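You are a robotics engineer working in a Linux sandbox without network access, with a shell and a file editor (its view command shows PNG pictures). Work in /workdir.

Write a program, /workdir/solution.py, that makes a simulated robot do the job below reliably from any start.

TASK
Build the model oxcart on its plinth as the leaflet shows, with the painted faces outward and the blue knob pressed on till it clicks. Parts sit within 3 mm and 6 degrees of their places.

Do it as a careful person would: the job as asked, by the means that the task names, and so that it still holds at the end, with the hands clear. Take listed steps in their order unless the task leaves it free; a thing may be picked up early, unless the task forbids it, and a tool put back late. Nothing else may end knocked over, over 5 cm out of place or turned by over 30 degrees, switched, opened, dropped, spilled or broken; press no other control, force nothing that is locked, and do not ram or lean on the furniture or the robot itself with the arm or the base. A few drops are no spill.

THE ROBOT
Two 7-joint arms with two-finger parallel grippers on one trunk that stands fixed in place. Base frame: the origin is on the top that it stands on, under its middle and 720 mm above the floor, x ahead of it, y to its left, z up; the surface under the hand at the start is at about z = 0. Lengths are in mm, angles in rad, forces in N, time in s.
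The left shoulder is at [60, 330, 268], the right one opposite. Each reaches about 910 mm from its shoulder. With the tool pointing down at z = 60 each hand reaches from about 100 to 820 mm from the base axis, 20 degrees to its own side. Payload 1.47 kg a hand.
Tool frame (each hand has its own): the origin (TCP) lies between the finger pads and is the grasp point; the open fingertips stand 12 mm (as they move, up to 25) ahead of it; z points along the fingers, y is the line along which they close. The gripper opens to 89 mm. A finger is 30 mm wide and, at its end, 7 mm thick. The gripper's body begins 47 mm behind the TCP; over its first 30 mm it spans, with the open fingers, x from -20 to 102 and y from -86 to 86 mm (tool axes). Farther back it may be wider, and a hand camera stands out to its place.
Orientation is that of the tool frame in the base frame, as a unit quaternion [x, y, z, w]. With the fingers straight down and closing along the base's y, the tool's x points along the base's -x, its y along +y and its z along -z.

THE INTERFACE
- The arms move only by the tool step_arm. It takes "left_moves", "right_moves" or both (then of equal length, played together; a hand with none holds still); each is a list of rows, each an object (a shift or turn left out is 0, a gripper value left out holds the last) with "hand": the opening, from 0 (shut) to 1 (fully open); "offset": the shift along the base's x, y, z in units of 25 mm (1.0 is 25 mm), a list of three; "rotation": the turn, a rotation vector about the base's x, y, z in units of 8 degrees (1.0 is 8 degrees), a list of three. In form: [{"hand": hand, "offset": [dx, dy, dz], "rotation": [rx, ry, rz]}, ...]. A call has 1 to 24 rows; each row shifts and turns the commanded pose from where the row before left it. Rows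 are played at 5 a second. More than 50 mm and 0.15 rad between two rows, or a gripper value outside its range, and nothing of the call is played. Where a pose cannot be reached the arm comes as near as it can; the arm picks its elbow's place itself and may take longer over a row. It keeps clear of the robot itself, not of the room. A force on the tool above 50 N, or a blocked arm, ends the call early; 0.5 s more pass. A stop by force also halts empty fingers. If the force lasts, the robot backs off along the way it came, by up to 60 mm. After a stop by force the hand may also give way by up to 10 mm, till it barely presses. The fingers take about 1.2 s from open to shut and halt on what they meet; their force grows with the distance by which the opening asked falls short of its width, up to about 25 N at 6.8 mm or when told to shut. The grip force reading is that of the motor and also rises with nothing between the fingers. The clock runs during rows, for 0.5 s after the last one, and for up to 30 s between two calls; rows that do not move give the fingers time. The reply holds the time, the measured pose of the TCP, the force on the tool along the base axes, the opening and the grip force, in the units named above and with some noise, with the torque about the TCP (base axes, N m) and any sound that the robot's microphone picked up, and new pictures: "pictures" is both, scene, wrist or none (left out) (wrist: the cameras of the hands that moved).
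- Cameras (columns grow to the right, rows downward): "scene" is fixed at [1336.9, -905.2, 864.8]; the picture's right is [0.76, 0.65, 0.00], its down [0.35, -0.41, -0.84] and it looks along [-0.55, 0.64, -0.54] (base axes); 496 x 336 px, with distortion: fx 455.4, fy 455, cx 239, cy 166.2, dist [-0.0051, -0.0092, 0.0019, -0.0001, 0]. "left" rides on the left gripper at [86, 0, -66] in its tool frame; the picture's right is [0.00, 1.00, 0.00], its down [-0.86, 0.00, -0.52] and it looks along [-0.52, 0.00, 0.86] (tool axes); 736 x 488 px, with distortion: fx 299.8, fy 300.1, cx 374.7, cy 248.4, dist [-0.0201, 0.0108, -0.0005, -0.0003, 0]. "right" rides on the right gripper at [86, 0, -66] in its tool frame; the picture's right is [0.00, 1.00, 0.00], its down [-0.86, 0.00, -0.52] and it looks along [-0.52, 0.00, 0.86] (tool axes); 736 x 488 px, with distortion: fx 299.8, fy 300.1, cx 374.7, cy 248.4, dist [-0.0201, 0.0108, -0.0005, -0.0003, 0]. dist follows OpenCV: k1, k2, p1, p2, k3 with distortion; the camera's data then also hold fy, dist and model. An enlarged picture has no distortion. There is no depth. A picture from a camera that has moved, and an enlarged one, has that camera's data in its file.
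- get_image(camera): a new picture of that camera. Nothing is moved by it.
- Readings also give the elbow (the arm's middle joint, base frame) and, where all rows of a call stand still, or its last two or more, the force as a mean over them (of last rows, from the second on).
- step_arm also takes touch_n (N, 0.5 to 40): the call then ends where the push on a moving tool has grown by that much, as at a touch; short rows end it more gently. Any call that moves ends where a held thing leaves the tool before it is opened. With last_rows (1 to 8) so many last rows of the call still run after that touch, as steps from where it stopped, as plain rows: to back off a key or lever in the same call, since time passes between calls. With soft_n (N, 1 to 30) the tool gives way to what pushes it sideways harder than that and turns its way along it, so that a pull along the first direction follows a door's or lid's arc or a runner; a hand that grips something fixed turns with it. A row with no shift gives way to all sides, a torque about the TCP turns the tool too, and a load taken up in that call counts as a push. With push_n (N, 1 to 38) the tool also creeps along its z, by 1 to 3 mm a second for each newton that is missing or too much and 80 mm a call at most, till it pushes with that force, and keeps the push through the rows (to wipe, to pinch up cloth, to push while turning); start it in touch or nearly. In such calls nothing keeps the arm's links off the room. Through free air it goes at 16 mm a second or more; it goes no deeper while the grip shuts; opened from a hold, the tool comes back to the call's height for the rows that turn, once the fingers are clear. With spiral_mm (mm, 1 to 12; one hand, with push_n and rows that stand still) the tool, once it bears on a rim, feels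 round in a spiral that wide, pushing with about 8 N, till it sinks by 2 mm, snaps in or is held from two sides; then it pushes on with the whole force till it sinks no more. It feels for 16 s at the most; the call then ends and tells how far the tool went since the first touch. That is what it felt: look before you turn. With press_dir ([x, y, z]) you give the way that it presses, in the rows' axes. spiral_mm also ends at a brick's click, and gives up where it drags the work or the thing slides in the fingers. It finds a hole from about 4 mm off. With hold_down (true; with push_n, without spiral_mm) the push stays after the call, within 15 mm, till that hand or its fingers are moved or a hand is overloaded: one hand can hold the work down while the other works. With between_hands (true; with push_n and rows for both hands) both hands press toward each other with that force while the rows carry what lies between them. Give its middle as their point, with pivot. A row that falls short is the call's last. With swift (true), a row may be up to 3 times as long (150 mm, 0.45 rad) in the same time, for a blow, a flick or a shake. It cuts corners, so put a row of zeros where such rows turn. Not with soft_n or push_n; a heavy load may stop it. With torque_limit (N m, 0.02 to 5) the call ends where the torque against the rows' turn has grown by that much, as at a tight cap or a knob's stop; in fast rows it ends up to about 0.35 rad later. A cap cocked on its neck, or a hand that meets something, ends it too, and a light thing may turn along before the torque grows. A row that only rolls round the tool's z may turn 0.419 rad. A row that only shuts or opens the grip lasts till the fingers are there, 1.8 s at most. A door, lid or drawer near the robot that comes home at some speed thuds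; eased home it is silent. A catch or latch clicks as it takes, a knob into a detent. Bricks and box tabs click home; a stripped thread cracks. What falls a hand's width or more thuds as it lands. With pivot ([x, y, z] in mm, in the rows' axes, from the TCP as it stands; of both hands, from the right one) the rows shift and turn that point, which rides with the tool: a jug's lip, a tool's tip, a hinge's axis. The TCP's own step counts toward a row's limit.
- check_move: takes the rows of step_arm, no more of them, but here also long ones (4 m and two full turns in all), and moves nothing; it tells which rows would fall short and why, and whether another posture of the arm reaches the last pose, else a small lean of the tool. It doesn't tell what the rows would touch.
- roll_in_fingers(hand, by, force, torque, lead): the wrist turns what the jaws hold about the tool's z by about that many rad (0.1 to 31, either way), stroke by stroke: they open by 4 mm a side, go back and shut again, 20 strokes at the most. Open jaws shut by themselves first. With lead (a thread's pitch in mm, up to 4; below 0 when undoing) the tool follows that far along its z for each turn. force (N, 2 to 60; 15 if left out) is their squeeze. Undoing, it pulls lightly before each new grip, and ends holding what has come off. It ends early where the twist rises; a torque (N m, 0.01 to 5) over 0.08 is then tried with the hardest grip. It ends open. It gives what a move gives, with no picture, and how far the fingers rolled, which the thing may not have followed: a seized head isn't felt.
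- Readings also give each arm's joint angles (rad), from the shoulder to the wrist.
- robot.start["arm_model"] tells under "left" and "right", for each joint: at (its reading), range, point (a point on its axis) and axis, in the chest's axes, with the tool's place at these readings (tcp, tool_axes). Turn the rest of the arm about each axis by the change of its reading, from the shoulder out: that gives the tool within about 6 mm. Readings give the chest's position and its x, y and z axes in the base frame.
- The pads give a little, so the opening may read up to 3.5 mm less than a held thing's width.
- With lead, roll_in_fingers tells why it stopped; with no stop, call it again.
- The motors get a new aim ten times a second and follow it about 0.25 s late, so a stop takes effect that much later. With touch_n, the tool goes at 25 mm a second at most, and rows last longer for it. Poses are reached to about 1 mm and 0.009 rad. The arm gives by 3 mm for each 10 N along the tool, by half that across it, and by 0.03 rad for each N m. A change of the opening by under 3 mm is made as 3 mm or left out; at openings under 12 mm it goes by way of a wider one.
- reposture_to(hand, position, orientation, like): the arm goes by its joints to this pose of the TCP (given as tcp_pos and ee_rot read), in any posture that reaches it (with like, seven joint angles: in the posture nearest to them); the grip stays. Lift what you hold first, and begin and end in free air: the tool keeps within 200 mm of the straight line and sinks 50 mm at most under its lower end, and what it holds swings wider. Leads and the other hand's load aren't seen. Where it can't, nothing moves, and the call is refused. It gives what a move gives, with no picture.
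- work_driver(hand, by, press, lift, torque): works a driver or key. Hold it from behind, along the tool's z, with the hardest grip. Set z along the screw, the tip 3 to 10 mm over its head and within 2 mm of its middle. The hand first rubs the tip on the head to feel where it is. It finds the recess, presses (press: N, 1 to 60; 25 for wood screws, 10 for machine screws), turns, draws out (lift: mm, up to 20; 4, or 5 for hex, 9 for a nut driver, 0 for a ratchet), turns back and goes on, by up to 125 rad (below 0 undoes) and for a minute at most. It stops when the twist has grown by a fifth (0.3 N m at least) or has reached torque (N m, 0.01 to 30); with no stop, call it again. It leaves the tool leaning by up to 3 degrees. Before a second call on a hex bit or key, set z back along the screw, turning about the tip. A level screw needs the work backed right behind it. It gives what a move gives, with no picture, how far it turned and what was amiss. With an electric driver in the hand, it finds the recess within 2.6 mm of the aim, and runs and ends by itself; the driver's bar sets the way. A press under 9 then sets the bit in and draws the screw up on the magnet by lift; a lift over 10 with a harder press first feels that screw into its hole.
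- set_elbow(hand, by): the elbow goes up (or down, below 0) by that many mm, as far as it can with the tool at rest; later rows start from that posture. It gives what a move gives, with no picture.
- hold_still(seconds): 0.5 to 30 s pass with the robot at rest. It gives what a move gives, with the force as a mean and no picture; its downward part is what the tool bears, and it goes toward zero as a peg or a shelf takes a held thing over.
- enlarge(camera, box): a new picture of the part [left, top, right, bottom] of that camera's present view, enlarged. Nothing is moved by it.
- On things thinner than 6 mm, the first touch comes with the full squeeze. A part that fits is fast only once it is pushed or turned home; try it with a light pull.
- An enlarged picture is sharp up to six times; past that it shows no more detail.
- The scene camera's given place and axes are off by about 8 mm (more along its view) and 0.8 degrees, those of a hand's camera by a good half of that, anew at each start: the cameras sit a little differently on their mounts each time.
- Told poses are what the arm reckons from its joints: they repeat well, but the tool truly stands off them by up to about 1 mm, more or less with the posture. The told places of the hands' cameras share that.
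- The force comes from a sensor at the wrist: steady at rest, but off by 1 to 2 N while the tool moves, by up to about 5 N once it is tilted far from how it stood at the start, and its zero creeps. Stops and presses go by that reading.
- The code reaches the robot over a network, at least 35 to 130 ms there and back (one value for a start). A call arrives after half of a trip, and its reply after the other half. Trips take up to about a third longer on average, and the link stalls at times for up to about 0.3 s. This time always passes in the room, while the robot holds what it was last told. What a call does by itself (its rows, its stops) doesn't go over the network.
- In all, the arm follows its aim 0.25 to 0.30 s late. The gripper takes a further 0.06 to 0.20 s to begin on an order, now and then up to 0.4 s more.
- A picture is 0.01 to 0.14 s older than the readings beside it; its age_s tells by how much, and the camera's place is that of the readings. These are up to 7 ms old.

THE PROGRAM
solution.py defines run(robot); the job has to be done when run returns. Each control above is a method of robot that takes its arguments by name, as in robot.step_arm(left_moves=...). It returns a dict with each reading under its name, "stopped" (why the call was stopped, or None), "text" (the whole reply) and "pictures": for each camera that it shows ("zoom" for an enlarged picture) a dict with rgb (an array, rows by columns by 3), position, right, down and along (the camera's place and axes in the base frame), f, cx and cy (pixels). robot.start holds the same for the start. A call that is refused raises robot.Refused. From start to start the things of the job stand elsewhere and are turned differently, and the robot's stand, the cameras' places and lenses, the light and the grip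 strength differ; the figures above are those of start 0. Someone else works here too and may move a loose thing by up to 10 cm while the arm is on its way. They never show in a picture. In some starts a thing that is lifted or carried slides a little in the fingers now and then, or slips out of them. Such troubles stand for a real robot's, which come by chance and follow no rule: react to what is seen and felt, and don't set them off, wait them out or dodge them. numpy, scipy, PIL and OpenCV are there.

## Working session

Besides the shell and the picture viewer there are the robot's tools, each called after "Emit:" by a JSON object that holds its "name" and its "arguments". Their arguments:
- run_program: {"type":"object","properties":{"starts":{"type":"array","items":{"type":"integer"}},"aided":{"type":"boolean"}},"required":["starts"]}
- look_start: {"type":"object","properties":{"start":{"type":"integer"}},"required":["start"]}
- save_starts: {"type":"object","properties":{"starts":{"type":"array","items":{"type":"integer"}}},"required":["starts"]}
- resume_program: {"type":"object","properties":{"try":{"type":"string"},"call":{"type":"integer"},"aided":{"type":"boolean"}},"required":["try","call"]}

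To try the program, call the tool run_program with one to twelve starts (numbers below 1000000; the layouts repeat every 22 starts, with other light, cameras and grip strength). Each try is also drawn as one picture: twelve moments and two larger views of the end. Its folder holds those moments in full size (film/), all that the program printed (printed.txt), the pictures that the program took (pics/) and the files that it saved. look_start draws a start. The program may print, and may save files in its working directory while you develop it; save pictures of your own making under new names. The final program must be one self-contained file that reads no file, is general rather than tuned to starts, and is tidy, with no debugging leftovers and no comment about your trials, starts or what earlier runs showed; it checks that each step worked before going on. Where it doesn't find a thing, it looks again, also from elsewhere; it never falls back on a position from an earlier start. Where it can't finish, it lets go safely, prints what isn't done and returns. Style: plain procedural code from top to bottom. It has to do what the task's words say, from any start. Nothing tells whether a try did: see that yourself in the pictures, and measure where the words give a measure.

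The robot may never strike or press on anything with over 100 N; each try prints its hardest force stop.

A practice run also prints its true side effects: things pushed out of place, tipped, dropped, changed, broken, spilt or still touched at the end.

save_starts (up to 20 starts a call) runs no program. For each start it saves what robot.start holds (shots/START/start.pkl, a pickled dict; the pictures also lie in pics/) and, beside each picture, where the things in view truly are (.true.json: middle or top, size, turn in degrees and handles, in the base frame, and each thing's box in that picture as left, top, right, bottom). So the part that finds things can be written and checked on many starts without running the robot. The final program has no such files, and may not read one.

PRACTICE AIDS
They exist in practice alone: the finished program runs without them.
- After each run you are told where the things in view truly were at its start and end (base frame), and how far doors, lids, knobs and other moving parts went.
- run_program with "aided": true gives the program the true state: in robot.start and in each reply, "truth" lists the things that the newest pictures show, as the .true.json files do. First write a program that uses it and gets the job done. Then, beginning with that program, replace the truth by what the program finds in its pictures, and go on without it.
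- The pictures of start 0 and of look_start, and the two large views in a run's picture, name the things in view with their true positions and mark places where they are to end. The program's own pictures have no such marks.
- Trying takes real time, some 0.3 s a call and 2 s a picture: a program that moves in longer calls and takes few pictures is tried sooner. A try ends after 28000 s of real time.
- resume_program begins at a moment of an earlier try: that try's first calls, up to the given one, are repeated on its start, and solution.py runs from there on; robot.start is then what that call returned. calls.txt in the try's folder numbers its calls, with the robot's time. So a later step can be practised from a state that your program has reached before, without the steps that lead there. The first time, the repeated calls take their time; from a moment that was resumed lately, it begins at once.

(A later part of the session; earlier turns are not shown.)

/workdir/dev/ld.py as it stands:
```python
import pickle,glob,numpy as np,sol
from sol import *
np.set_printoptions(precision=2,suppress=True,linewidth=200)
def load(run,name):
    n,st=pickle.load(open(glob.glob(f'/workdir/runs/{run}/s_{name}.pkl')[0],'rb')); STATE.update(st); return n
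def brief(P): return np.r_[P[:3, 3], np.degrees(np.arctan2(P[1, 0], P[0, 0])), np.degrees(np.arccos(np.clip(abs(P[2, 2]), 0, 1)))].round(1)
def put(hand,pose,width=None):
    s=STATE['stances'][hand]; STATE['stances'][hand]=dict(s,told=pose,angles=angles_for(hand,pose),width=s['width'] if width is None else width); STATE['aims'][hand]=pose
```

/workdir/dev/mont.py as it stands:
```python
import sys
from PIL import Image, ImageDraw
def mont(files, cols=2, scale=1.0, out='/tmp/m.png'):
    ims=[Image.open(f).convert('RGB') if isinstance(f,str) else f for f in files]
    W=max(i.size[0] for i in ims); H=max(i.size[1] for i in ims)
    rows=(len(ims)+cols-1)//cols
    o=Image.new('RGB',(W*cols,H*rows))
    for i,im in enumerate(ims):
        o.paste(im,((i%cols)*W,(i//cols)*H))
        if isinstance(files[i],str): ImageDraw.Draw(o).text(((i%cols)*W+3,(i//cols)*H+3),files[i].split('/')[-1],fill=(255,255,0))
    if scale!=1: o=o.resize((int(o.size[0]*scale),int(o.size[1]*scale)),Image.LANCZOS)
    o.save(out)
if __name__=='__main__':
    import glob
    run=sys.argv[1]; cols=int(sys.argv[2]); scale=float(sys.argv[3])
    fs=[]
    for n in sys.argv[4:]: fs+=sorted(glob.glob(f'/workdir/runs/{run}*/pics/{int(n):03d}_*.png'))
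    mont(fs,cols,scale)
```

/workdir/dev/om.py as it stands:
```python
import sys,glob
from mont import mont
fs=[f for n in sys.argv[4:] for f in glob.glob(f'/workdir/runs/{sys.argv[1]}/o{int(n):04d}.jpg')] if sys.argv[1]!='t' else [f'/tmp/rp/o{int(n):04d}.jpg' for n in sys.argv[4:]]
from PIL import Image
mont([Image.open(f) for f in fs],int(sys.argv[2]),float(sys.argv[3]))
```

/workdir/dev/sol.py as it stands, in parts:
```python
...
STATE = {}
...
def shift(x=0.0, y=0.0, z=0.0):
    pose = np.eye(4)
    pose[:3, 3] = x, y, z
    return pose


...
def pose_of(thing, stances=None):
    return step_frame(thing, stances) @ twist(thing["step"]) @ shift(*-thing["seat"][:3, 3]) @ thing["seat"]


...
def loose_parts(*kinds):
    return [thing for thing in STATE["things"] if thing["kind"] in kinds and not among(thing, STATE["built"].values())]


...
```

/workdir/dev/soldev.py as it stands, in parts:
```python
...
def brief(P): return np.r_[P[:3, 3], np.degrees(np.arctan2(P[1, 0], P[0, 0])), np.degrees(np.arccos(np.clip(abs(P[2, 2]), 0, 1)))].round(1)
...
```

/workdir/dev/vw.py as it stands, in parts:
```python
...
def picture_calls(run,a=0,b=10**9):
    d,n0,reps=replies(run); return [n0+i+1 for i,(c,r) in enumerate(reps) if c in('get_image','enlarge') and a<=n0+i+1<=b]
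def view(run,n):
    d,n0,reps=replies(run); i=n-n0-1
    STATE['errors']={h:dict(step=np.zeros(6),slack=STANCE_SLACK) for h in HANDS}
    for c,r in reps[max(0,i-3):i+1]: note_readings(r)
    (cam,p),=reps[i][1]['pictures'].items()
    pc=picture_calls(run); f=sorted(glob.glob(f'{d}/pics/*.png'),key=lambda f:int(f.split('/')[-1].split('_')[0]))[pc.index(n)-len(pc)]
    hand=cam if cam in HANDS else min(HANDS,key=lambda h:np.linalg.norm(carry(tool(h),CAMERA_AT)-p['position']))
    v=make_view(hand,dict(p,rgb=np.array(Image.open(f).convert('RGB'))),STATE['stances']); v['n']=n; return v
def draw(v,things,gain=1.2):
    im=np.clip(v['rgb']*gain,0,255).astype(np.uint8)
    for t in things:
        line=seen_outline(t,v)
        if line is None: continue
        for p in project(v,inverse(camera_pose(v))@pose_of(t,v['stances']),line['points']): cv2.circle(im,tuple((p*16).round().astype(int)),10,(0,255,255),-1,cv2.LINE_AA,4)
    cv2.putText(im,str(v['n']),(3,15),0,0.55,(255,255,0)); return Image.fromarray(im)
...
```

```bash
cd /workdir/dev; for r in 028_start46 029_start0 029_start15; do echo $r; grep -E '^== |fit .*plinth' ../runs/$r/log.txt | sed -E 's/ +/ /g; s/\[ /[/g' | awk '/^==/{s=$0} /fit/{ if (match($0,/plinth\[[^]]*\]\[[^]]*\]/)) {t=substr($0,RSTART+7,RLENGTH-7); split(t,a,/[ \]\[]+/); if (a[1]^2+a[2]^2>6 || a[7]<0.5) print s, $2,$3, t}}' | cut -c1-150| head -8; done;  ./ev 029_start4 70 | sed -n '20,42p'; grep -E 'search side' ../runs/029_start4/log.txt | sed -E 's/ +/ /g'
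```

```text
028_start46
029_start0
== rear bar call 901 cpu 800 [920, 922] 0.6 -0.6 -0. -0.2 0.1 -0.4][0. 0. 0.]
== rear bar call 901 cpu 800 [925, 927] 0. 0.1 0. 0. 0. -0. ][0. 0. 0.]
029_start15
 confirm left side [0.31 -0.12 0.38 -0.32 -0.17 0.16] [0.27 -0.05 0.34 -0.25 -0.14 0.13] [0.98 0.81 667]
== right side call 396 cpu 151
 take side left [439.7 334.7 20.1 0.1 0.2] tool [439.8 334.7 83.9 0.1 0.2] cost 2.27 open 25.6 cpu 155
 TROUBLE 408 the left hand was stopped in row 7 (left hand): the held thing left the tool; the commanded pose is now the measured one
 TROUBLE 409 the side slipped out of the fingers
== right side call 541 cpu 217
 take side left [437.5 312.5 75.5 173.7 28.4] tool [445.1 320.4 59.3 173.7 28.4] cost 1.18 open 25.6 cpu 228
 take side HANDOVER right [438.1 311.8 116.9 173.8 28.3] tool [410.7 343.2 64.7 -6.2 28.3] cost 1.75 open 21.6 cpu 233
 confirm right side [0.33 0.18 0.83 -0.28 -0.15 -0.19] [0.29 0.14 0.39 -0.17 -0.03 -0.14] [0.91 0.78 732]
== front gate call 617 cpu 242
 take gate left [504.8 383.1 7.6 -0.1 0.1] tool [504.8 383.2 55.3 -0.1 0.1] cost 0.16 open 24.4 cpu 243
 TROUBLE 634 the left hand was stopped: the held thing has left the tool
 TROUBLE 635 the gate slipped out of the fingers
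== front gate call 671 cpu 253
 take gate left [404.4 382.8 7.3 -0.1 0.2] tool [404.6 382.9 55 -0.1 0.2] cost 0.16 open 24.4 cpu 253
 confirm front gate [2.99 -0.44 -0.09 -0.2 -3.08 -0.25] [0.09 -0.15 -0.13 0.03 -0 -0.01] [0.76 0.61 116]
== rear gate call 718 cpu 258
 take gate left [543.6 104.7 16.9 -129.7 86.3] tool [527.4 119.6 30.7 -38.2 19.2] cost 8.50 open 88.8 cpu 286
 take gate HANDOVER right [544.3 104.3 78.5 -129.9 87.1] tool [497.6 143 75.4 50.1 87.1] cost 1.00 open 20.4 cpu 290
 confirm rear gate [0.28 -0.05 -0.27 0.01 -0.02 0.02] [0.19 -0.03 -0.17 -0.03 -0.01 -0.02] [0.81 0.62 123]
== front sack call 780 cpu 296
 take sack left [533.9 456.9 -0.7 6.4 0.5] tool [533.8 457.6 81 -143.6 0.5] cost 0.20 open 47 cpu 297
 confirm front sack [0.15 0.48 -0.12 -0.35 -0.3 -0] [-0.03 0.57 -0 -0.01 -0.06 -0] [0.84 0.58 223]
 search side 3 -0.21[453. 341. -4. -6. 56.] -0.22[456. 333. -8. -1. 42.] -0.24[457. 333. -6. 1. 42.] cpu 160
 search side 3 -0.31[419. 302. -31. 98. 89.] -0.31[418. 304. -34. 97. 84.] -0.36[419. 302. -35. 93. 79.] cpu 164
 search side 16 -0.01[746. 584. 10. 163. 90.] -0.01[ 742. 588. 10. -180. 90.] -0.03[740. 640. 10. 7. 90.] cpu 175
 search side 3 -0.11[746. 586. 8. 161. 88.] -0.17[ 769. 642. 57. -178. 75.] -0.34[749. 591. 26. 165. 53.] cpu 180
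 search side 16 -0.26[413. -58. 16. 139. 84.] -0.26[414. -59. 14. 170. 87.] -0.26[413. -57. 14. 142. 85.] cpu 197
 search side 16 0.36[438. 313. 75. 174. 27.] 0.34[438. 313. 74. 174. 27.] 0.34[438. 313. 74. 174. 27.] cpu 211
 search side 3 0.29[438. 312. 76. 174. 28.] 0.29[438. 314. 74. 174. 28.] 0.28[437. 313. 75. 174. 28.] cpu 217
```

```bash
cd /workdir/dev; cat > t26.py <<'EOF'
from vw import *
from mont import mont
run='029_start4'; 
import glob
n=load(run,'t409'); print(picture_calls(run,409,560))
side=[t for t in STATE['things'] if t.get('lost') or t['kind']=='side' and isinstance(t['parent'],str)]
P=shift(437.5,312.5,75.5)
vs=[view(run,n) for n in picture_calls(run,409,560)]
vs=vs[:3]+vs[-5:-2]
mont([draw(v,[]) for v in vs],3,0.62)
EOF
./py t26.py; cp /tmp/m.png /tmp/m1.png; python om.py 029_start4 3 0.62 $(seq 541 617)
```

```text
[415, 418, 421, 424, 427, 430, 433, 436, 439, 442, 445, 449, 452, 455, 458, 461, 464, 467, 470, 474, 477, 480, 484, 487, 490, 493, 497, 500, 503, 506, 510, 513, 516, 519, 523, 526, 529, 532, 535, 538, 541, 547]
```

View /tmp/m1.png

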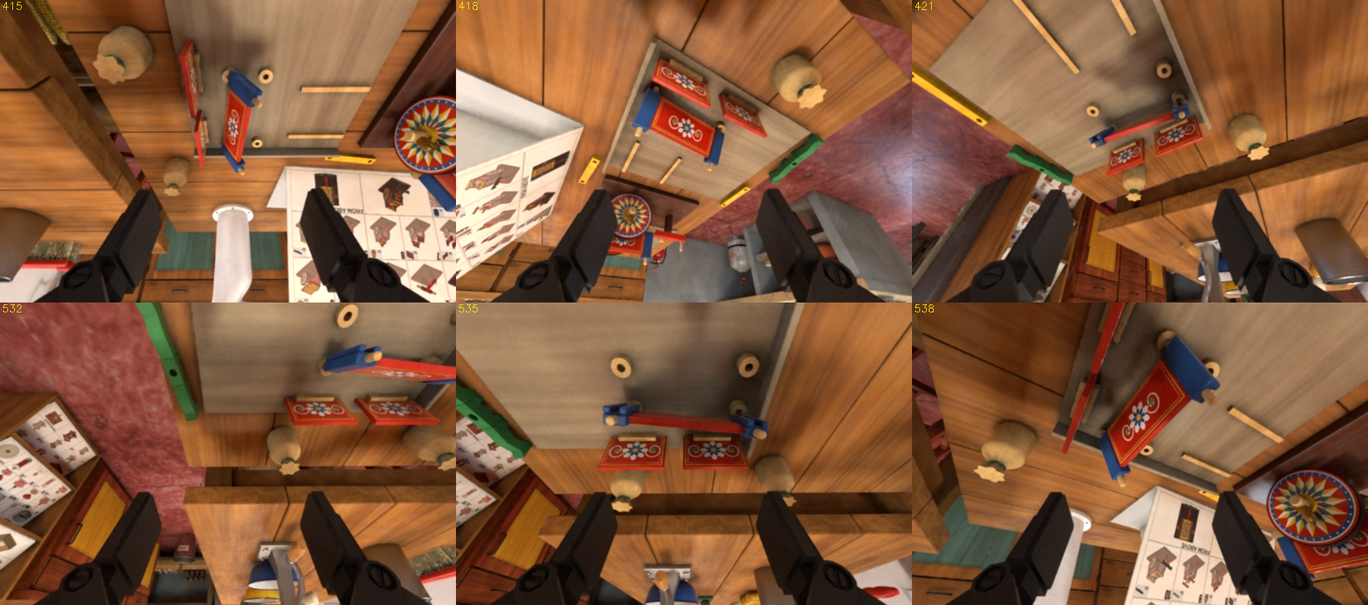

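View /tmp/m.png

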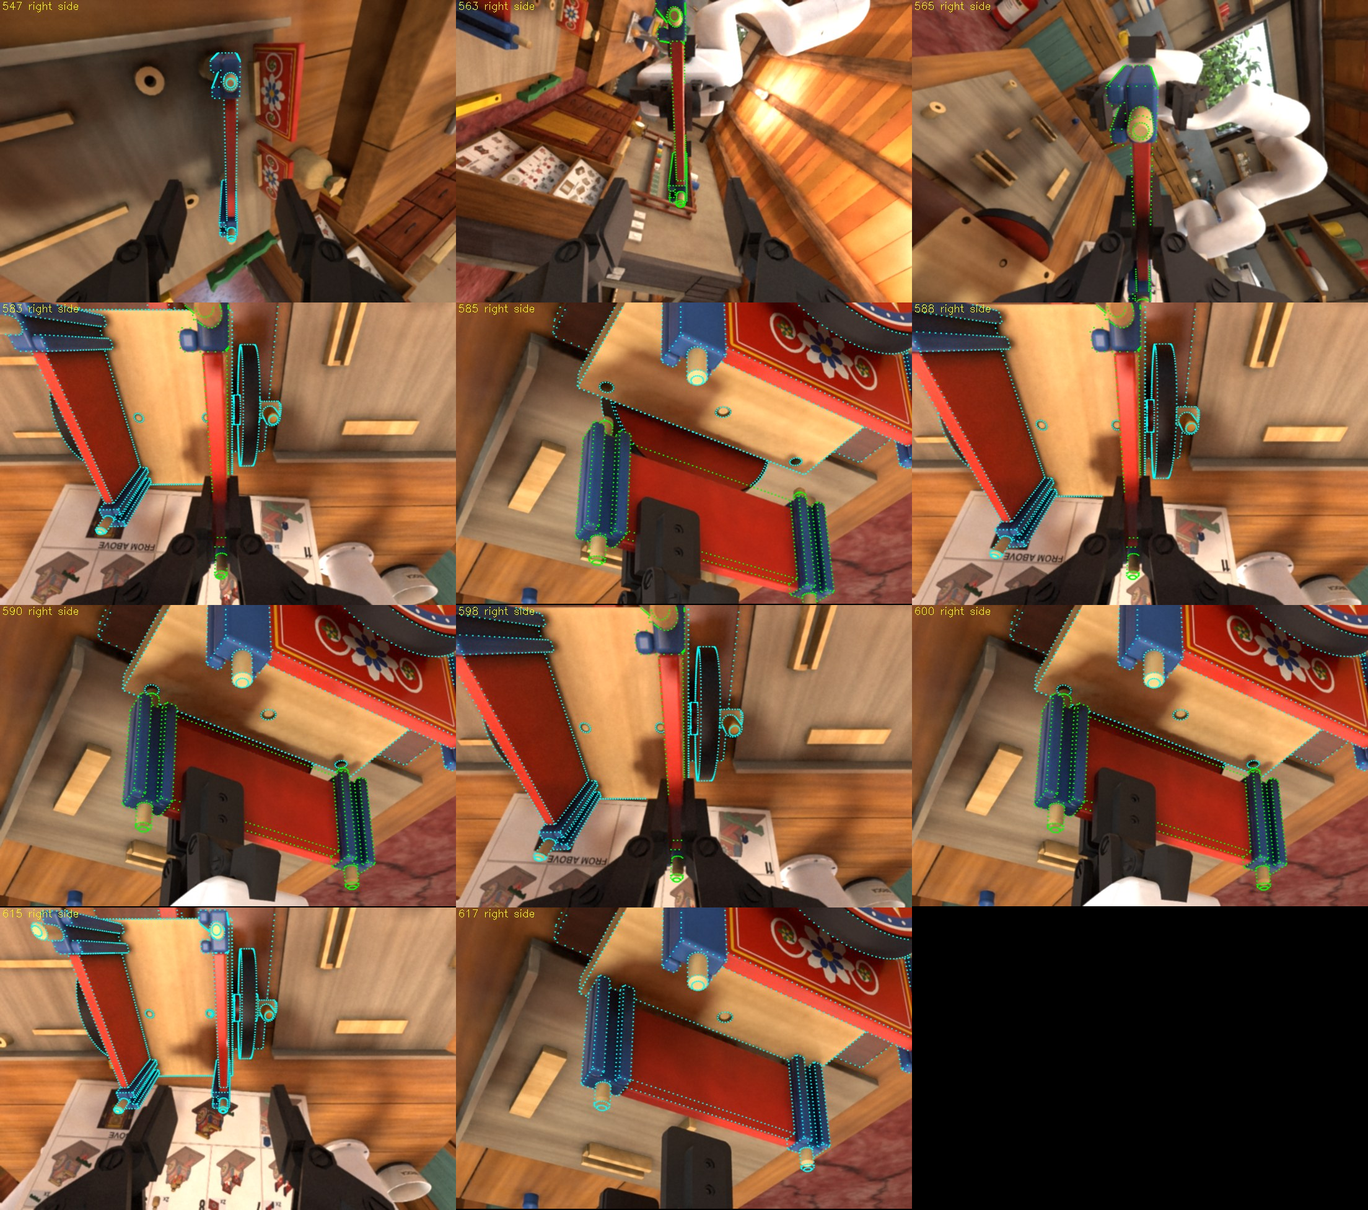

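```bash
cd /workdir/runs; for d in 029_start*; do awk -v d=${d#029_start} '/DROP|left the tool; the comm/&&!/TROUBLE/{if(s)print s; s=d" "($1=="DROP"?$2:"NATURAL"); n=1} n&&/ search /{s=s" "$3":"substr($4,1,index($4,"[")-1)} n&&/TROUBLE/&&!/stopped|slipped/{s=s" !"$4"_"$5"_"$6} n&&/put_down/{s=s" PUT"} n&&/HANDOVER/{s=s" HO"} n&&/^ confirm/{s=s" ok"; n=0} END{if(s)print s}' $d/log.txt; done | cut -c1-170
```

```text
0 pin 3:0.37 3:0.53 !pin_cannot_be 3:0.31 3:0.53 PUT !grip_was_found HO ok
0 bar 3:0.72 ok
0 bar 3:0.71 ok
1 wheel ok
1 side 3:0.64 HO ok
1 sack 3:0.63 ok
1 bar 3:0.70 ok
1 bar 3:0.68 HO ok
1 knob 3:-0.34 3:0.15 3:0.19 16:0.11 3:-0.04 16:-0.30 16:-0.35 !knob_is_nowhere 3:-0.34 3:0.20 3:0.14 3:0.19 16:0.13 3:-0.04 16:0.27 3:0.15 16:0.11 3:-0.04 !knob_is_nowhe
11 pin 3:0.42 3:0.56 ok
11 bar 3:0.86 ok
13 pin 3:0.48 HO ok
13 side 3:0.54 ok
13 gate 3:0.40 3:0.43 ok
15 sack 3:0.61 ok
15 bar 3:0.66 ok
15 knob 3:0.69 ok
16 chassis 3:0.74 ok
16 pin 3:0.68 ok
16 gate 3:0.20 3:0.14 3:-0.04 16:0.22 3:0.30 !gate_is_not 3:0.37 3:0.38 !gate_cannot_be 3:0.40 3:0.40 !gate_cannot_be 3:0.41 3:0.43 PUT !grip_was_found HO
16 NATURAL 3:0.41 3:0.35 HO ok
16 bar 3:0.65 ok
16 bar 3:0.85 ok
2 chassis 3:0.72 ok
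2 NATURAL 3:0.51
2 side 3:0.58 HO ok
2 NATURAL 3:0.48 ok
2 sack 3:0.70 HO ok
2 knob 3:0.47 !knob_did_not 3:0.62 !knob_cannot_be 3:0.63 !knob_cannot_be 3:0.60 !knob_cannot_be 3:0.59 !knob_cannot_be 3:0.60 !knob_cannot_be 3:0.63 !knob_cannot_be 3:0.
20 wheel 3:0.61 ok
20 pin 3:0.43 3:0.60 !pin_did_not 3:0.43 3:0.49 !pin_did_not 3:0.39 3:0.62 !pin_did_not 3:0.37 3:0.60 HO ok
20 sack 3:0.78 HO ok
20 yoke 3:0.45 HO PUT !yoke_lay_askew 3:0.81 HO ok
21 chassis 3:0.69 ok
21 pin 3:0.37 3:0.49 ok
21 pin 3:0.29 3:0.49 !pin_is_not 3:0.24 3:0.51 PUT !grip_was_found HO ok
21 bar 3:0.63 ok
21 yoke 3:0.78 ok
4 NATURAL 3:-0.21 3:-0.31 16:-0.01 3:-0.11 16:-0.26 16:0.36 3:0.29 HO ok
4 gate 3:0.39 3:0.36 ok
4 NATURAL 3:0.68
4 NATURAL 3:0.19 3:0.69 ok
4 NATURAL 3:0.81 ok
4 knob 3:0.68 ok
5 chassis 3:0.68 ok
5 NATURAL
5 wheel 3:0.65 ok
5 wheel
5 NATURAL 3:0.54 ok
8 pin 3:-0.14 3:0.02 3:-0.10 16:-0.30 16:-0.29 16:-0.09 !pin_is_nowhere 3:-0.20 3:-0.05 16:-0.22 16:-0.23 16:-0.05 !pin_is_nowhere
```

```bash
cd /workdir/dev; ./ev 029_start2 200 | tail -22 | head -8;  ./ev 029_start5 200 | sed -n '8,26p'; ls ../runs/029_start2/s_t* ../runs/029_start5/s_t* | xargs -n1 basename | tr '\n' ' '; cat > t26.py <<'EOF'
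from vw import *
from mont import mont
ims=[]
for run,sn,k in (('029_start2','t1045','knob'),('029_start5','t419','pin')):
    n=load(run,sn); t=loose_parts(k)[0]; print(brief(pose_of(t)))
    ims+=[draw(view(run,m),[t]) for m in picture_calls(run,n-25,n)[-6:][:6:2]]
mont(ims,3,0.62)
EOF
./py t26.py
```

```text
 TROUBLE 981 the knob slipped out of the fingers
== knob call 1005 cpu 474
 take knob right [625 -164.5 2.6 133.6 24.4] tool [636.7 -162.2 31 -20.2 14.3] cost 10.13 open 25.2 cpu 525
 TROUBLE 1020 the knob did not come between the fingers
== knob call 1045 cpu 533
 TROUBLE 1045 the knob cannot be gripped as it seems to lie
== knob call 1067 cpu 754
 TROUBLE 1067 the knob cannot be gripped as it seems to lie
== left wheel call 131 cpu 147
 take wheel right [507.9 -429.9 63.2 -179.8 0.2] tool [507.9 -429.8 106.1 0.2 0.2] cost 0.14 open 29.4 cpu 147
 TROUBLE 146 the right hand was stopped: the held thing has left the tool
 TROUBLE 147 the wheel slipped out of the fingers
== left wheel call 159 cpu 151
 take wheel right [507.7 -259.9 62.8 0.4 0.3] tool [507.8 -259.6 105.7 0.4 0.3] cost 0.14 open 29.4 cpu 151
 confirm left wheel [0.5 0.2 -0.71 -1.09 -0 0.14] [-0.1 0.78 -0.25 -0.52 -0 -0.11] [0.96 0.69 515]
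== right wheel call 206 cpu 155
 take wheel right [485.6 -339.4 61.8 -143.5 0.4] tool [485.8 -339.6 104.7 36.5 0.4] cost 0.00 open 29.4 cpu 155
 TROUBLE 257 the wheel slipped out of the fingers
== right wheel call 282 cpu 163
 take wheel right [423.6 -172.3 52.5 -176 20.9] tool [456.8 -156.9 101.1 -10.6 37] cost 3.41 open 29.4 cpu 169
 confirm right wheel [0.35 -1.32 -0.62 -0.12 -0 -0.03] [0.33 -0.85 -0.42 0.13 -0 0.27] [0.96 0.75 526]
== left pin call 326 cpu 172
 take pin right [400.8 -189.4 0 -40.8 0.8] tool [402.3 -200.9 48.6 94 14.6] cost 2.84 open 30.8 cpu 180
 TROUBLE 340 the pin did not come between the fingers
 confirm left wheel [-0.12 2.4 -0.33 0.04 -0 0.69] [-0.12 1.14 -0.21 -0.62 0 -0.17] [0.75 0.69 1140]
== left pin call 375 cpu 188
 take pin right [592.6 -498.9 0.3 -8.2 0.7] tool [599.4 -508 48.8 126.9 14.3] cost 2.35 open 30.8 cpu 193
s_t1020.pkl s_t1045.pkl s_t1067.pkl s_t1089.pkl s_t1111.pkl s_t1133.pkl s_t1155.pkl s_t1177.pkl s_t1199.pkl s_t1221.pkl s_t454.pkl s_t455.pkl s_t482.pkl s_t483.pkl s_t579.pkl s_t580.pkl s_t66.pkl s_t67.pkl s_t735.pkl s_t736.pkl s_t980.pkl s_t981.pkl s_t146.pkl s_t147.pkl s_t257.pkl s_t340.pkl s_t419.pkl s_t444.pkl s_t477.pkl s_t509.pkl s_t542.pkl s_t575.pkl s_t608.pkl s_t641.pkl s_t66.pkl s_t67.pkl s_t674.pkl s_t707.pkl s_t740.pkl s_t772.pkl [ 629.2 -155.5    9.2  -44.9   89.1]
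[ 349.7 -183.7    5.5   66.    89.9]
```

View /tmp/m.png

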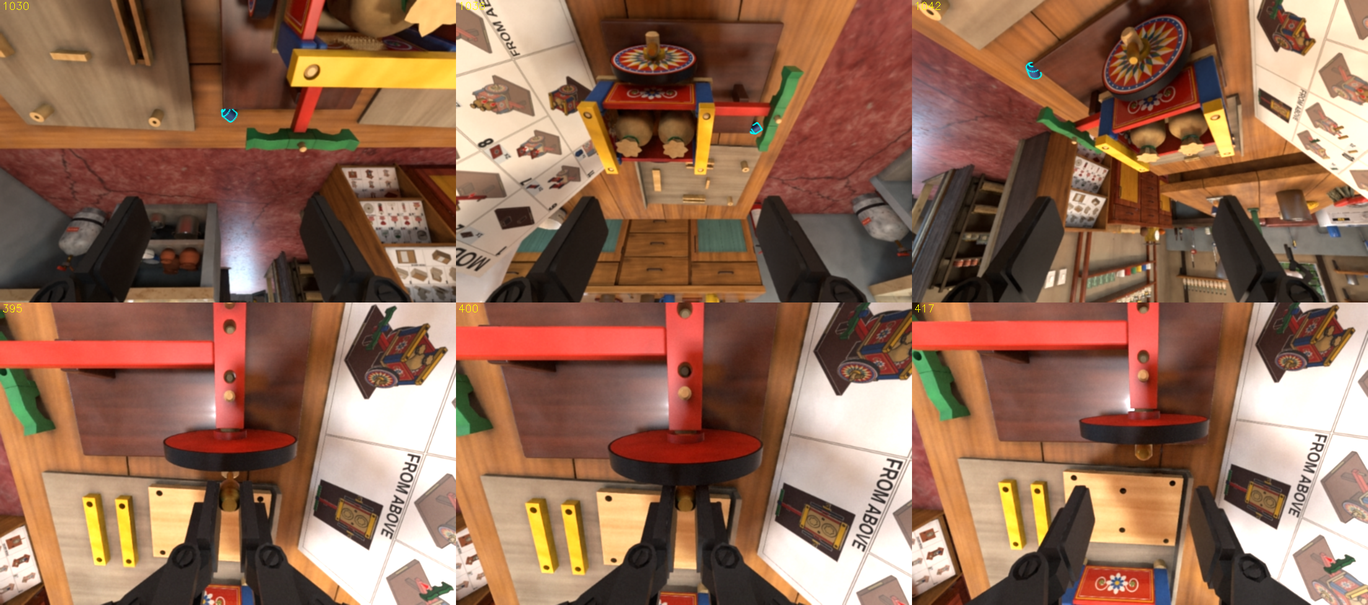

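```bash
cd /workdir/dev; ./lg 029_start5 326 341 130 | grep -v repo | head -12; ./ev 029_start20 200 | grep -A12 'pin slipped' | cut -c1-120; ./lg 029_start20 385 400 130 | grep -v repo | head -12; cat > t26.py <<'EOF'
from vw import *
from mont import mont
from PIL import Image
ims=[]
for run,ns in (('029_start5',range(326,340)),('029_start20',range(385,520))):
    for n in ns:
        for f in glob.glob(f'/workdir/runs/{run}/o{n:04d}.jpg'): ims.append(Image.open(f).crop((240,130,500,350)))
mont(ims[:5],5,1.05)
EOF
./py t26.py
```

```text
 329 step3 t12 r[404.1 -214.7 101.9 94 14.7] w60.4 F[0 -0.2 -0.1] 
 fit [331] pin[-0.8 -0.1 -0 0.7 -0.1 -0][0.41 0.01 38]
 332 step1 r[404.1 -214.8 101.8 94 14.7] w30.4 F[-0 -0.1 -0.2] 
 334 step3 t12 r[380.8 -206.3 78.4 95.4 12.5] w30.4 F[-0.2 0 0.1] 
 335 step11 t6 r[381.9 -200.2 48.5 95.4 12.5] w30.4 F[0.1 0.1 0.1] 
 336 step1 r[381.8 -200.3 48.3 95.4 12.5] w0.0 F[0 0.1 -0.1] 
 338 step1 r[381.8 -200.3 48.3 95.4 12.5] w30.8 F[0 0.1 -0.2] 
 340 step5 t12 r[379.6 -212.2 102.2 95.4 12.5] w30.8 F[-0.5 0.1 -0.2] 
 TROUBLE 340 the pin did not come between the fingers
 TROUBLE 361 the pin slipped out of the fingers
== right pin call 382 cpu 162
 take pin right [667.6 -261.6 13.8 -103.9 89.5] tool [670.5 -262.2 32.8 -13.9 14.5] cost 3.33 open 22.7 cpu 207
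 TROUBLE 393 the pin did not come between the fingers
== right pin call 415 cpu 212
 take pin right [667.8 -261.3 13.3 -103.8 89.7] tool [673.9 -257.6 32.2 -13.8 15] cost 4.02 open 22.7 cpu 258
 TROUBLE 426 the pin did not come between the fingers
== right pin call 448 cpu 263
 take pin right [667.7 -261.5 13.6 -103.7 89.6] tool [670.6 -262.1 32.5 166.2 14.6] cost 3.79 open 22.7 cpu 305
 TROUBLE 459 the pin did not come between the fingers
== right pin call 481 cpu 309
 take pin right [667.7 -261.4 13.9 -103.6 89.5] tool [668.2 -261.5 30.8 -13.6 15.5] cost 3.62 open 22.7 cpu 352
 take pin HANDOVER left [666.9 -261.5 53.9 -102.9 89.6] tool [618.8 -243.3 53.5 77.1 89.6] cost 1.50 open 26.8 cpu 356
 386 step2 t12 r[684 -265.8 86 -13.7 14.4] w60.0 F[-0.4 -0.1 -0.4] 
 fit [388] pin[-0.4 -0 -0.2 -0.1 0.4 -0][0.92 0.58 65]
 389 step1 r[684 -265.8 86.1 -13.7 14.4] w22.8 F[-0.4 -0.2 -0.5] 
 391 step3 t12 r[677.8 -263.5 61.3 -13.7 14.4] w22.8 F[-0.5 0.1 -0.4] 
 392 step11 t6 r[674 -262.9 43.3 -13.8 13.8] w22.8 F[-0.5 -1 1.4] TOUCH
 393 step4 t12 r[683.8 -264.9 85.5 -13.3 14.4] w22.8 F[-0.1 0.2 -0.4] 
 TROUBLE 393 the pin did not come between the fingers
 395 step1 r[683.8 -264.6 85.2 -13.3 14.4] w88.8 F[-0 0.1 -0.5] 
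 397 step1 r[683.7 -264.3 115 -13.3 14.5] w88.8 F[-0.3 -0.2 0.2] 
```

View /tmp/m.png

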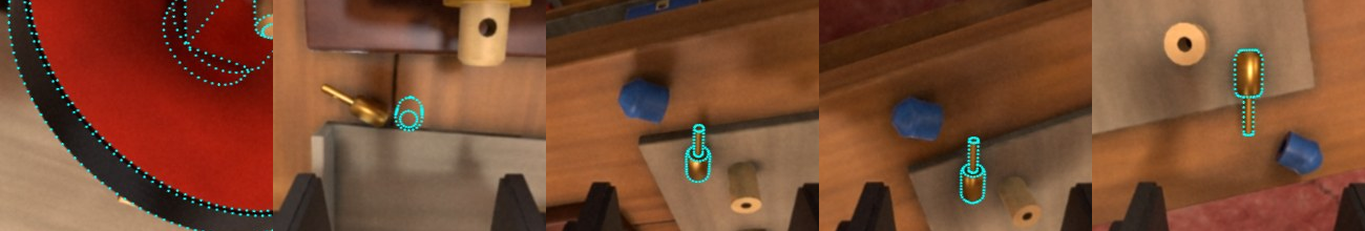

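```bash
cd /workdir; ls; wc -l src/*.py; ls dev | head -100
```

```text
dev
pics
runs
shots
solution.py
src
start0
   160 src/a_geometry.py
    86 src/b_shapes.py
   105 src/c_vision.py
   147 src/d_fit.py
   280 src/e_find.py
   359 src/f_arm.py
   146 src/g_look.py
   229 src/h_plan.py
   347 src/i_job.py
   140 src/j_floor.py
    49 src/k_knob.py
    81 src/z_run.py
  2129 total
ba.py
build.py
cal4.py
drop.py
dry.py
dv.py
e1.py
e2.py
e3.py
e4.py
e5.py
e6.py
e7.py
e8.py
e9.py
ed.py
ev
fake.py
fit2.py
fitdim.py
geo.py
ld.py
ld2.py
lg
lm.py
mont.py
om.py
ortho.py
parts0.py
parts1.py
py
sol.py
soldev.py
st004.pkl
st005.pkl
st2.pkl
t1.py
t10.py
t11.py
t12.py
t13.py
t14.py
t2.py
t20.py
t21.py
t22.py
t23.py
t24.py
t25.py
t26.py
t3.py
t4.py
t5.py
t6.py
t7.py
t8.py
t9.py
truth.py
vw.py
why.py
wrap.py
x1.py
xlib.py
```

```bash
cd /workdir/src; cat a_geometry.py b_shapes.py
```

```text
"""Builds the model oxcart on its plinth, in the order of the leaflet.

Lengths are in mm and poses are 4 x 4 matrices in the base frame. Every part is described by a few
convex solids. The same description serves to find the part in the hand cameras' pictures, to
measure how it lies in the fingers, and to keep the hands clear of it.
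"""
import functools
import itertools

import cv2
import numpy as np
from scipy.spatial import ConvexHull
from scipy.spatial.distance import cdist
from scipy.spatial.transform import Rotation

X, Y, Z = np.eye(3)
HANDS = ("left", "right")
PAINTS = ["unseen", "mark", "red", "blue", "yellow", "green", "wood", "brass", "black", "paper", "dark", "tray", "table", "room"]
STATE = {}


# ---------------------------------------------------------------- poses

def shift(x=0.0, y=0.0, z=0.0):
    pose = np.eye(4)
    pose[:3, 3] = x, y, z
    return pose


def twist(step):
    """The pose of a shift (first three numbers) and a rotation vector (last three)."""
    pose = shift(*step[:3])
    pose[:3, :3] = cv2.Rodrigues(np.array(step[3:], float))[0]
    return pose


def untwist(pose):
    return np.r_[pose[:3, 3], Rotation.from_matrix(pose[:3, :3]).as_rotvec()]


def turn(axis, degrees):
    return twist(np.r_[0, 0, 0, axis * np.radians(degrees)])


def inverse(pose):
    back = np.eye(4)
    back[:3, :3] = pose[:3, :3].T
    back[:3, 3] = -pose[:3, 3] @ pose[:3, :3]
    return back


def carry(pose, points):
    return points @ pose[:3, :3].T + pose[:3, 3]


def unit(vectors):
    return vectors / np.maximum(np.linalg.norm(vectors, axis=-1, keepdims=True), 1e-9)


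def dot(a, b):
    return (a * b).sum(-1)


# ---------------------------------------------------------------- solids

def box(xs, ys, zs, paint, bevel=0.0):
    """A box between the given bounds; a single number stands for minus to plus that number."""
    spans = [span if np.ndim(span) else (-span, span) for span in (xs, ys, zs)]
    return dict(corners=np.array(list(itertools.product(*spans)), float), paint=paint, bevel=bevel)


def lathe(axis, at, profile, paint, sides=20):
    """A round solid about the x, y or z axis (0, 1, 2) with a profile of (height, radius) pairs."""
    angles = np.arange(sides) * 2 * np.pi / sides
    ring = np.c_[np.cos(angles), np.sin(angles)] * (1 + (np.pi / sides) ** 2 / 3)
    corners = np.concatenate([np.c_[radius * ring, np.full(sides, height)] for height, radius in profile])
    return dict(corners=np.roll(corners, axis + 1, axis=1) + at, paint=paint, bevel=0.0)


def prism(half, outline, paint):
    """A solid that is 2 * half thick along x, with an outline of (y, z) pairs."""
    return dict(corners=np.array([(x, y, z) for y, z in outline for x in (-half, half)], float), paint=paint, bevel=0.0)


def peg(x, y, foot, tip, radius, chamfer):
    shoulder = tip - chamfer * np.sign(tip - foot)
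    return lathe(2, (x, y, 0), [(foot, radius), (shoulder, radius), (tip, radius - chamfer)], "wood")


def disc(axis, at, radius, paint="mark", sides=16):
    """A round mark on a face, such as the mouth of a hole."""
    return dict(lathe(axis, at, [(-0.05, radius), (0.05, radius)], paint, sides), flat=True)


def hull_edges(hull, spacing):
    """Points along the edges of one solid, with the edge's direction and the two faces beside it."""
    rows = []
    for face, neighbours in enumerate(hull.neighbors):
        for slot, other in enumerate(neighbours):
            first, second = hull.equations[[face, other], :3]
            start, end = hull.points[np.delete(hull.simplices[face], slot)]
            length = np.linalg.norm(end - start)
            if other < face or first @ second > 0.9999 or length < 0.3:
                continue
            count = int(np.ceil(length / spacing - 0.2)) or 1
            for share in (np.arange(count) + 0.5) / count:
                rows.append(np.r_[start + share * (end - start), (end - start) / length, first, second])
    return np.array(rows)


def hull_skin(hull, spacing):
    """Points spread evenly over the faces of one solid, with their normals."""
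    triangles = hull.points[hull.simplices]
    areas = np.linalg.norm(np.cross(triangles[:, 1] - triangles[:, 0], triangles[:, 2] - triangles[:, 0]), axis=1) / 2
    count = int(areas.sum() / spacing ** 2) + 1
    faces = np.searchsorted(np.cumsum(areas), (np.arange(count) + 0.5) / count * areas.sum())
    shares = np.random.default_rng(0).dirichlet(np.ones(3), count)
    return np.c_[np.einsum("ij,ijk->ik", shares, triangles[faces]), hull.equations[faces, :3]]


def spread_out(skin):
    """Skin points in such an order that the first so many of them always cover the shape evenly."""
    places, order, gaps = skin[:, :6] * (1, 1, 1, 20, 20, 20), [0], np.inf
    while len(order) < min(len(skin), 1200):
        gaps = np.minimum(gaps, np.linalg.norm(places - places[order[-1]], axis=1))
        order.append(gaps.argmax())
    return skin[order]


def depth_inside(shape, points):
    """How far each point lies outside the shape (a lower bound); below zero inside it."""
    gaps = points @ shape["planes"][:, :3].T + shape["planes"][:, 3]
    return np.maximum.reduceat(gaps, shape["first_plane"], axis=1).min(1)


def make_shape(solids, spacing=2.5):
    """All that the program needs to know of a rigid thing made of these solids."""
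    planes, edges, skin = [], [], np.zeros((0, 7))
    for solid in solids:
        hull = ConvexHull(solid["corners"])
        paint, flat = PAINTS.index(solid["paint"]), solid.get("flat", False)
        rows = hull_edges(hull, spacing)
        edges.append(np.c_[rows, np.tile([solid["bevel"], paint, flat], (len(rows), 1))])
        if flat:
            skin[(skin[:, :3] @ hull.equations[:, :3].T + hull.equations[:, 3]).max(1) < 0.3, 6] = paint
        else:
            planes.append(hull.equations[np.unique(hull.equations.round(3), axis=0, return_index=True)[1]])
            rows = hull_skin(hull, spacing * 1.3)
            skin = np.r_[skin, np.c_[rows, np.full(len(rows), paint)]]
    edges = np.concatenate(edges)
    corners = np.concatenate([solid["corners"] for solid in solids])
    centre = (corners.min(0) + corners.max(0)) / 2
    shape = dict(planes=np.concatenate(planes), first_plane=np.cumsum([0] + [len(p) for p in planes[:-1]]),
                 solids=solids, corners=corners, centre=centre, radius=np.linalg.norm(corners - centre, axis=1).max())
    buried = [depth_inside(shape, edges[:, :3] + 0.4 * edges[:, a:a + 3] + lean * edges[:, b:b + 3]) < 0
              for a, b, lean in ((6, 9, -0.3), (9, 6, -0.3), (6, 9, 0.4))]
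    seam = (buried[0] | buried[1]) & ~buried[2] & (edges[:, 14] == 0) & (dot(edges[:, 6:9], edges[:, 9:12]) < 0.5)
    skin = skin[depth_inside(shape, skin[:, :3] + 0.3 * skin[:, 3:6]) > 0]
    cloud = np.concatenate([corners, edges[:, :3], skin[:, :3]])
    return dict(shape, edges=edges[~seam], skin=spread_out(skin), cloud=cloud[np.unique((cloud / spacing).round(), axis=0, return_index=True)[1]])


# ---------------------------------------------------------------- the kit

SIGNS = (1, -1)
QUARTERS = list(itertools.product(SIGNS, SIGNS))
YOKE_HALF = [[(8.9, 0), (23.8, 0), (27.9, 7.7), (8.9, 7.6)], [(16.7, 7.6), (27.9, 7.7), (40, 11.8), (40, 24.4), (16.7, 21.6)],
             [(40, 11.8), (52, 7.8), (57.8, 20.5), (40, 24.4)], [(52, 7.8), (56.2, 0), (65.6, 0), (67.7, 25.1), (57.8, 20.5)]]
SOLIDS = dict(
    plinth=[box(130, 100, (0, 14.5), "dark", 2.2), box((-60.7, -39.3), 25.6, (14.5, 61), "dark", 1.7),
            box((74.4, 89.8), 11.9, (14.5, 66.4), "dark", 1.7)] + [peg(-50, s * 16, 61, 73, 4, 1.6) for s in SIGNS],
    chassis=[box(11, 54, 11, "red"), box((11, 188), 8, (-4.5, 10.6), "red", 1.6), peg(176.1, 0, 10.6, 36.1, 4, 1.6)]
    + [solid for s in SIGNS for solid in (lathe(1, (0, 0, 0), [(s * 54, 8), (s * 97.1, 8), (s * 99.1, 6)], "wood"),
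                                          peg(0, s * 30, 11, 20.6, 4, 1.55), disc(2, (0, s * 16, 11), 4.1),
                                          disc(2, (0, s * 87, 7.8), 2.5))],
    wheel=[lathe(1, (0, 0, 0), [(-5.7, 55), (5.7, 55)], "black", 48), disc(1, (0, -5.7, 0), 53.6, "red", 48),
           disc(1, (0, 5.7, 0), 53.6, "unseen", 48), lathe(1, (0, 0, 0), [(-11.5, 14), (-5.7, 14)], "red"),
           lathe(1, (0, 0, 0), [(5.7, 14), (12.5, 14)], "yellow"), disc(1, (0, 12.5, 0), 8.3), disc(1, (0, -11.5, 0), 8.3)],
    pin=[lathe(2, (0, 0, 0), [(0, 2.33), (19.6, 2.33)], "brass", 16),
         lathe(2, (0, 0, 0), [(19.6, 5.45), (21.3, 6.4), (37.5, 6.4), (40.5, 4)], "brass")],
    floor=[box(75.1, 52.1, (0, 10), "mark"), dict(box(75.1, 52.1, (9.95, 10.05), "wood"), flat=True)]
    + [disc(2, (a * 62, b * 44.5, 10), 3.6) for a, b in QUARTERS] + [disc(2, (0, s * 30, 10), 4) for s in SIGNS],
    side=[box(52, 3.8, (0, 51.3), "red", 1.3)]
    + [solid for s in SIGNS for solid in (box((s * 52, s * 71.7), 5, (0, 57.2), "blue", 1.3),
                                          box((s * 52, s * 58.55), (-10.2, -5), (0, 57), "blue", 1.3),
                                          box((s * 65.5, s * 71.7), (-10.2, -5), (0, 57), "blue", 1.3),
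                                          peg(s * 62, 0, 57.2, 69.4, 3.6, 1.4), peg(s * 62, 0, 0, -9.5, 3.5, 1.4))],
    gate=[box(38.7, 3.2, (0, 56.8), "red", 1.75)],
    sack=[lathe(2, (0, 0, 0), [(0, 18.9), (6.4, 24), (43.3, 24), (48.6, 21.1), (60.3, 9.4)], "wood", 24),
          lathe(2, (0, 0, 0), [(60.3, 10), (62.8, 10)], "green"), lathe(2, (0, 0, 0), [(62.8, 9), (74, 14.7)], "wood")],
    bar=[box(8, 53.9, (0, 11.5), "yellow")] + [disc(2, (0, s * 44.5, 11.5), 3.85) for s in SIGNS],
    yoke=[box(7.7, 16.7, (7.6, 21.6), "green"), disc(2, (0, 0, 21.6), 4.3)]
    + [prism(7.7, [(s * y, z) for y, z in piece], "green") for s in SIGNS for piece in YOKE_HALF],
    knob=[lathe(2, (0, 0, 0), [(0, 9.1), (15.1, 9.1), (20.6, 4)], "blue")],
    body_tray=[box((-86.7, 223.1), (-54, 226), (0, 7.9), "tray", 0.8), box((-86.7, -79.8), (-54, 226), (7.9, 29.5), "tray", 0.8)]
    + [box((s * 45.7 - 4, s * 45.7 + 4), 45.2, (7.9, 16), "wood", 1) for s in SIGNS]
    + [lathe(2, (3.3 + a * 62, 130.75 + b * 25, 0), [(7.9, 9.4), (20, 9.4)], "wood") for a, b in QUARTERS]
    + [box((a * 50 - 6.7, a * 50 + 43.5), (203.8 + b * 3.5, 203.8 + b * 9.6), (7.9, 19.7), "wood", 1) for a, b in QUARTERS],
    wheel_tray=[box((-47.2, 262.9), 140, (0, 7.8), "tray", 1), box((-47.2, -40.2), 140, (7.8, 29.5), "tray", 1),
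                box(10, 50, (7.8, 15.8), "wood", 1), box((140, 148.1), 20, (7.8, 21.6), "wood", 1)]
    + [box((76.7, 147.9), (a * 85 + b * 6.5, a * 85 + b * 12.2), (7.8, 23.5), "wood", 1) for a, b in QUARTERS]
    + [lathe(2, (228.1, s * 85, 0), [(7.8, 8.4), (31.8, 8.4)], "wood") for s in SIGNS],
    leaflet=[dict(corners=np.array([(x, s * half, z) for x, z in profile for s in SIGNS]), paint=paint, bevel=0.0) for half, profile, paint in (
        (210.0, ((0, 4), (-2, 3), (-152.6, 256.7), (-150.6, 257.7)), "paper"), (200.0, ((-6, 0), (-155, 0), (-155, 250)), "unseen"))],
    tables=[dict(box((-800, 0), 550, 0.05, "table"), flat=True), box((-620, 30), (566, 700), (40, 81), "unseen"),
            box((-260, -170), (610, 700), (81, 150), "unseen"), box((-620, 0), (665, 700), (81, 380), "unseen")],
    fingers=[solid for s in SIGNS for solid in (
        box(14.9, (s * 44.5, s * 46.8), (-25.9, 11), "black"), box(15.2, (s * 46.8, s * 52.2), (-28.4, 12.6), "black"),
        box(7.5, (s * 52.2, s * 58.35), (-28.4, -0.3), "black"),
        prism(18, [(s * y, z) for y, z in ((46.5, -33), (50.5, -27), (59.5, -26), (78, -47), (70, -58), (44.5, -49))], "unseen"))])
HALF_TURN = turn(Z, 180)
HOLDERS = dict(
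    wheel_tray=[("chassis", shift(0, 0, 26.8)), ("wheel", shift(112.3, 85, 63)), ("wheel", shift(112.3, -85, 63) @ HALF_TURN)],
    body_tray=[("floor", shift(0.35, 0.7, 16)), ("side", shift(3.3, 105.7, 20.2) @ HALF_TURN), ("side", shift(3.3, 155.8, 20.2)),
               ("gate", shift(-31.6, 203.8, 8)), ("gate", shift(68.4, 203.8, 8))])
SOLIDS.update({"full_" + tray: SOLIDS[tray] + [dict(solid, corners=carry(place, solid["corners"])) for kind, place in parts for solid in SOLIDS[kind]]
               for tray, parts in HOLDERS.items()})


@functools.lru_cache(None)
def shape_of(kind):
    return make_shape(SOLIDS[kind], 10.0 if kind == "tables" else 5.0 if kind.endswith(("plinth", "leaflet", "tray")) else 2.5)


def tip_ahead(width):
    """How far the fingertips stand ahead of the TCP at this opening."""
    return np.sqrt(55 ** 2 - (width / 2 - 9) ** 2) - 30


@functools.lru_cache(None)
def hand_shape(width, with_camera=True):
    """The gripper in the tool frame, at an opening in whole mm."""
    half, tip = width / 2, tip_ahead(width)
    swing = np.arcsin((half - 9) / 55) + 0.5
    knuckle = (35 + 55 * np.sin(swing), -91 + 55 * np.cos(swing))
    solids = [box(23, 53, (-85, -46), "unseen"), box(38, 52, (-150, -85), "unseen"), box((-57, -22), 20, (-120, -77), "unseen"),
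              lathe(2, (0, 0, 0), [(-250, 40), (-150, 40)], "unseen", 8)]
    for profile in ([(84, -68), (102, -55), (114, -80), (86, -100)], [(86, -95), (114, -85), (60, -150), (38, -150), (38, -120)]) * with_camera:
        solids.append(dict(corners=np.array([(x, s * 22.0, z) for x, z in profile for s in SIGNS]), paint="unseen", bevel=0.0))
    for s in SIGNS:
        link = [(half + 2, tip - 45), (half + 14, tip - 39), (half + 32, tip - 57), (half + 26, tip - 68), (14, -80)]
        solids += [box(15.4, (s * half, s * (half + 7.8)), (tip - 45, tip), "unseen"),
                   box(9, (s * (half + 7), s * (half + 14)), (tip - 45, tip - 7), "unseen"),
                   prism(17, [(s * y, z) for y, z in link], "unseen"),
                   prism(9, [(s * y, z) for y, z in ((half + 26, tip - 56), knuckle, (40, -97), (30, -88))], "unseen")]
    return make_shape(solids, 7.0)
```

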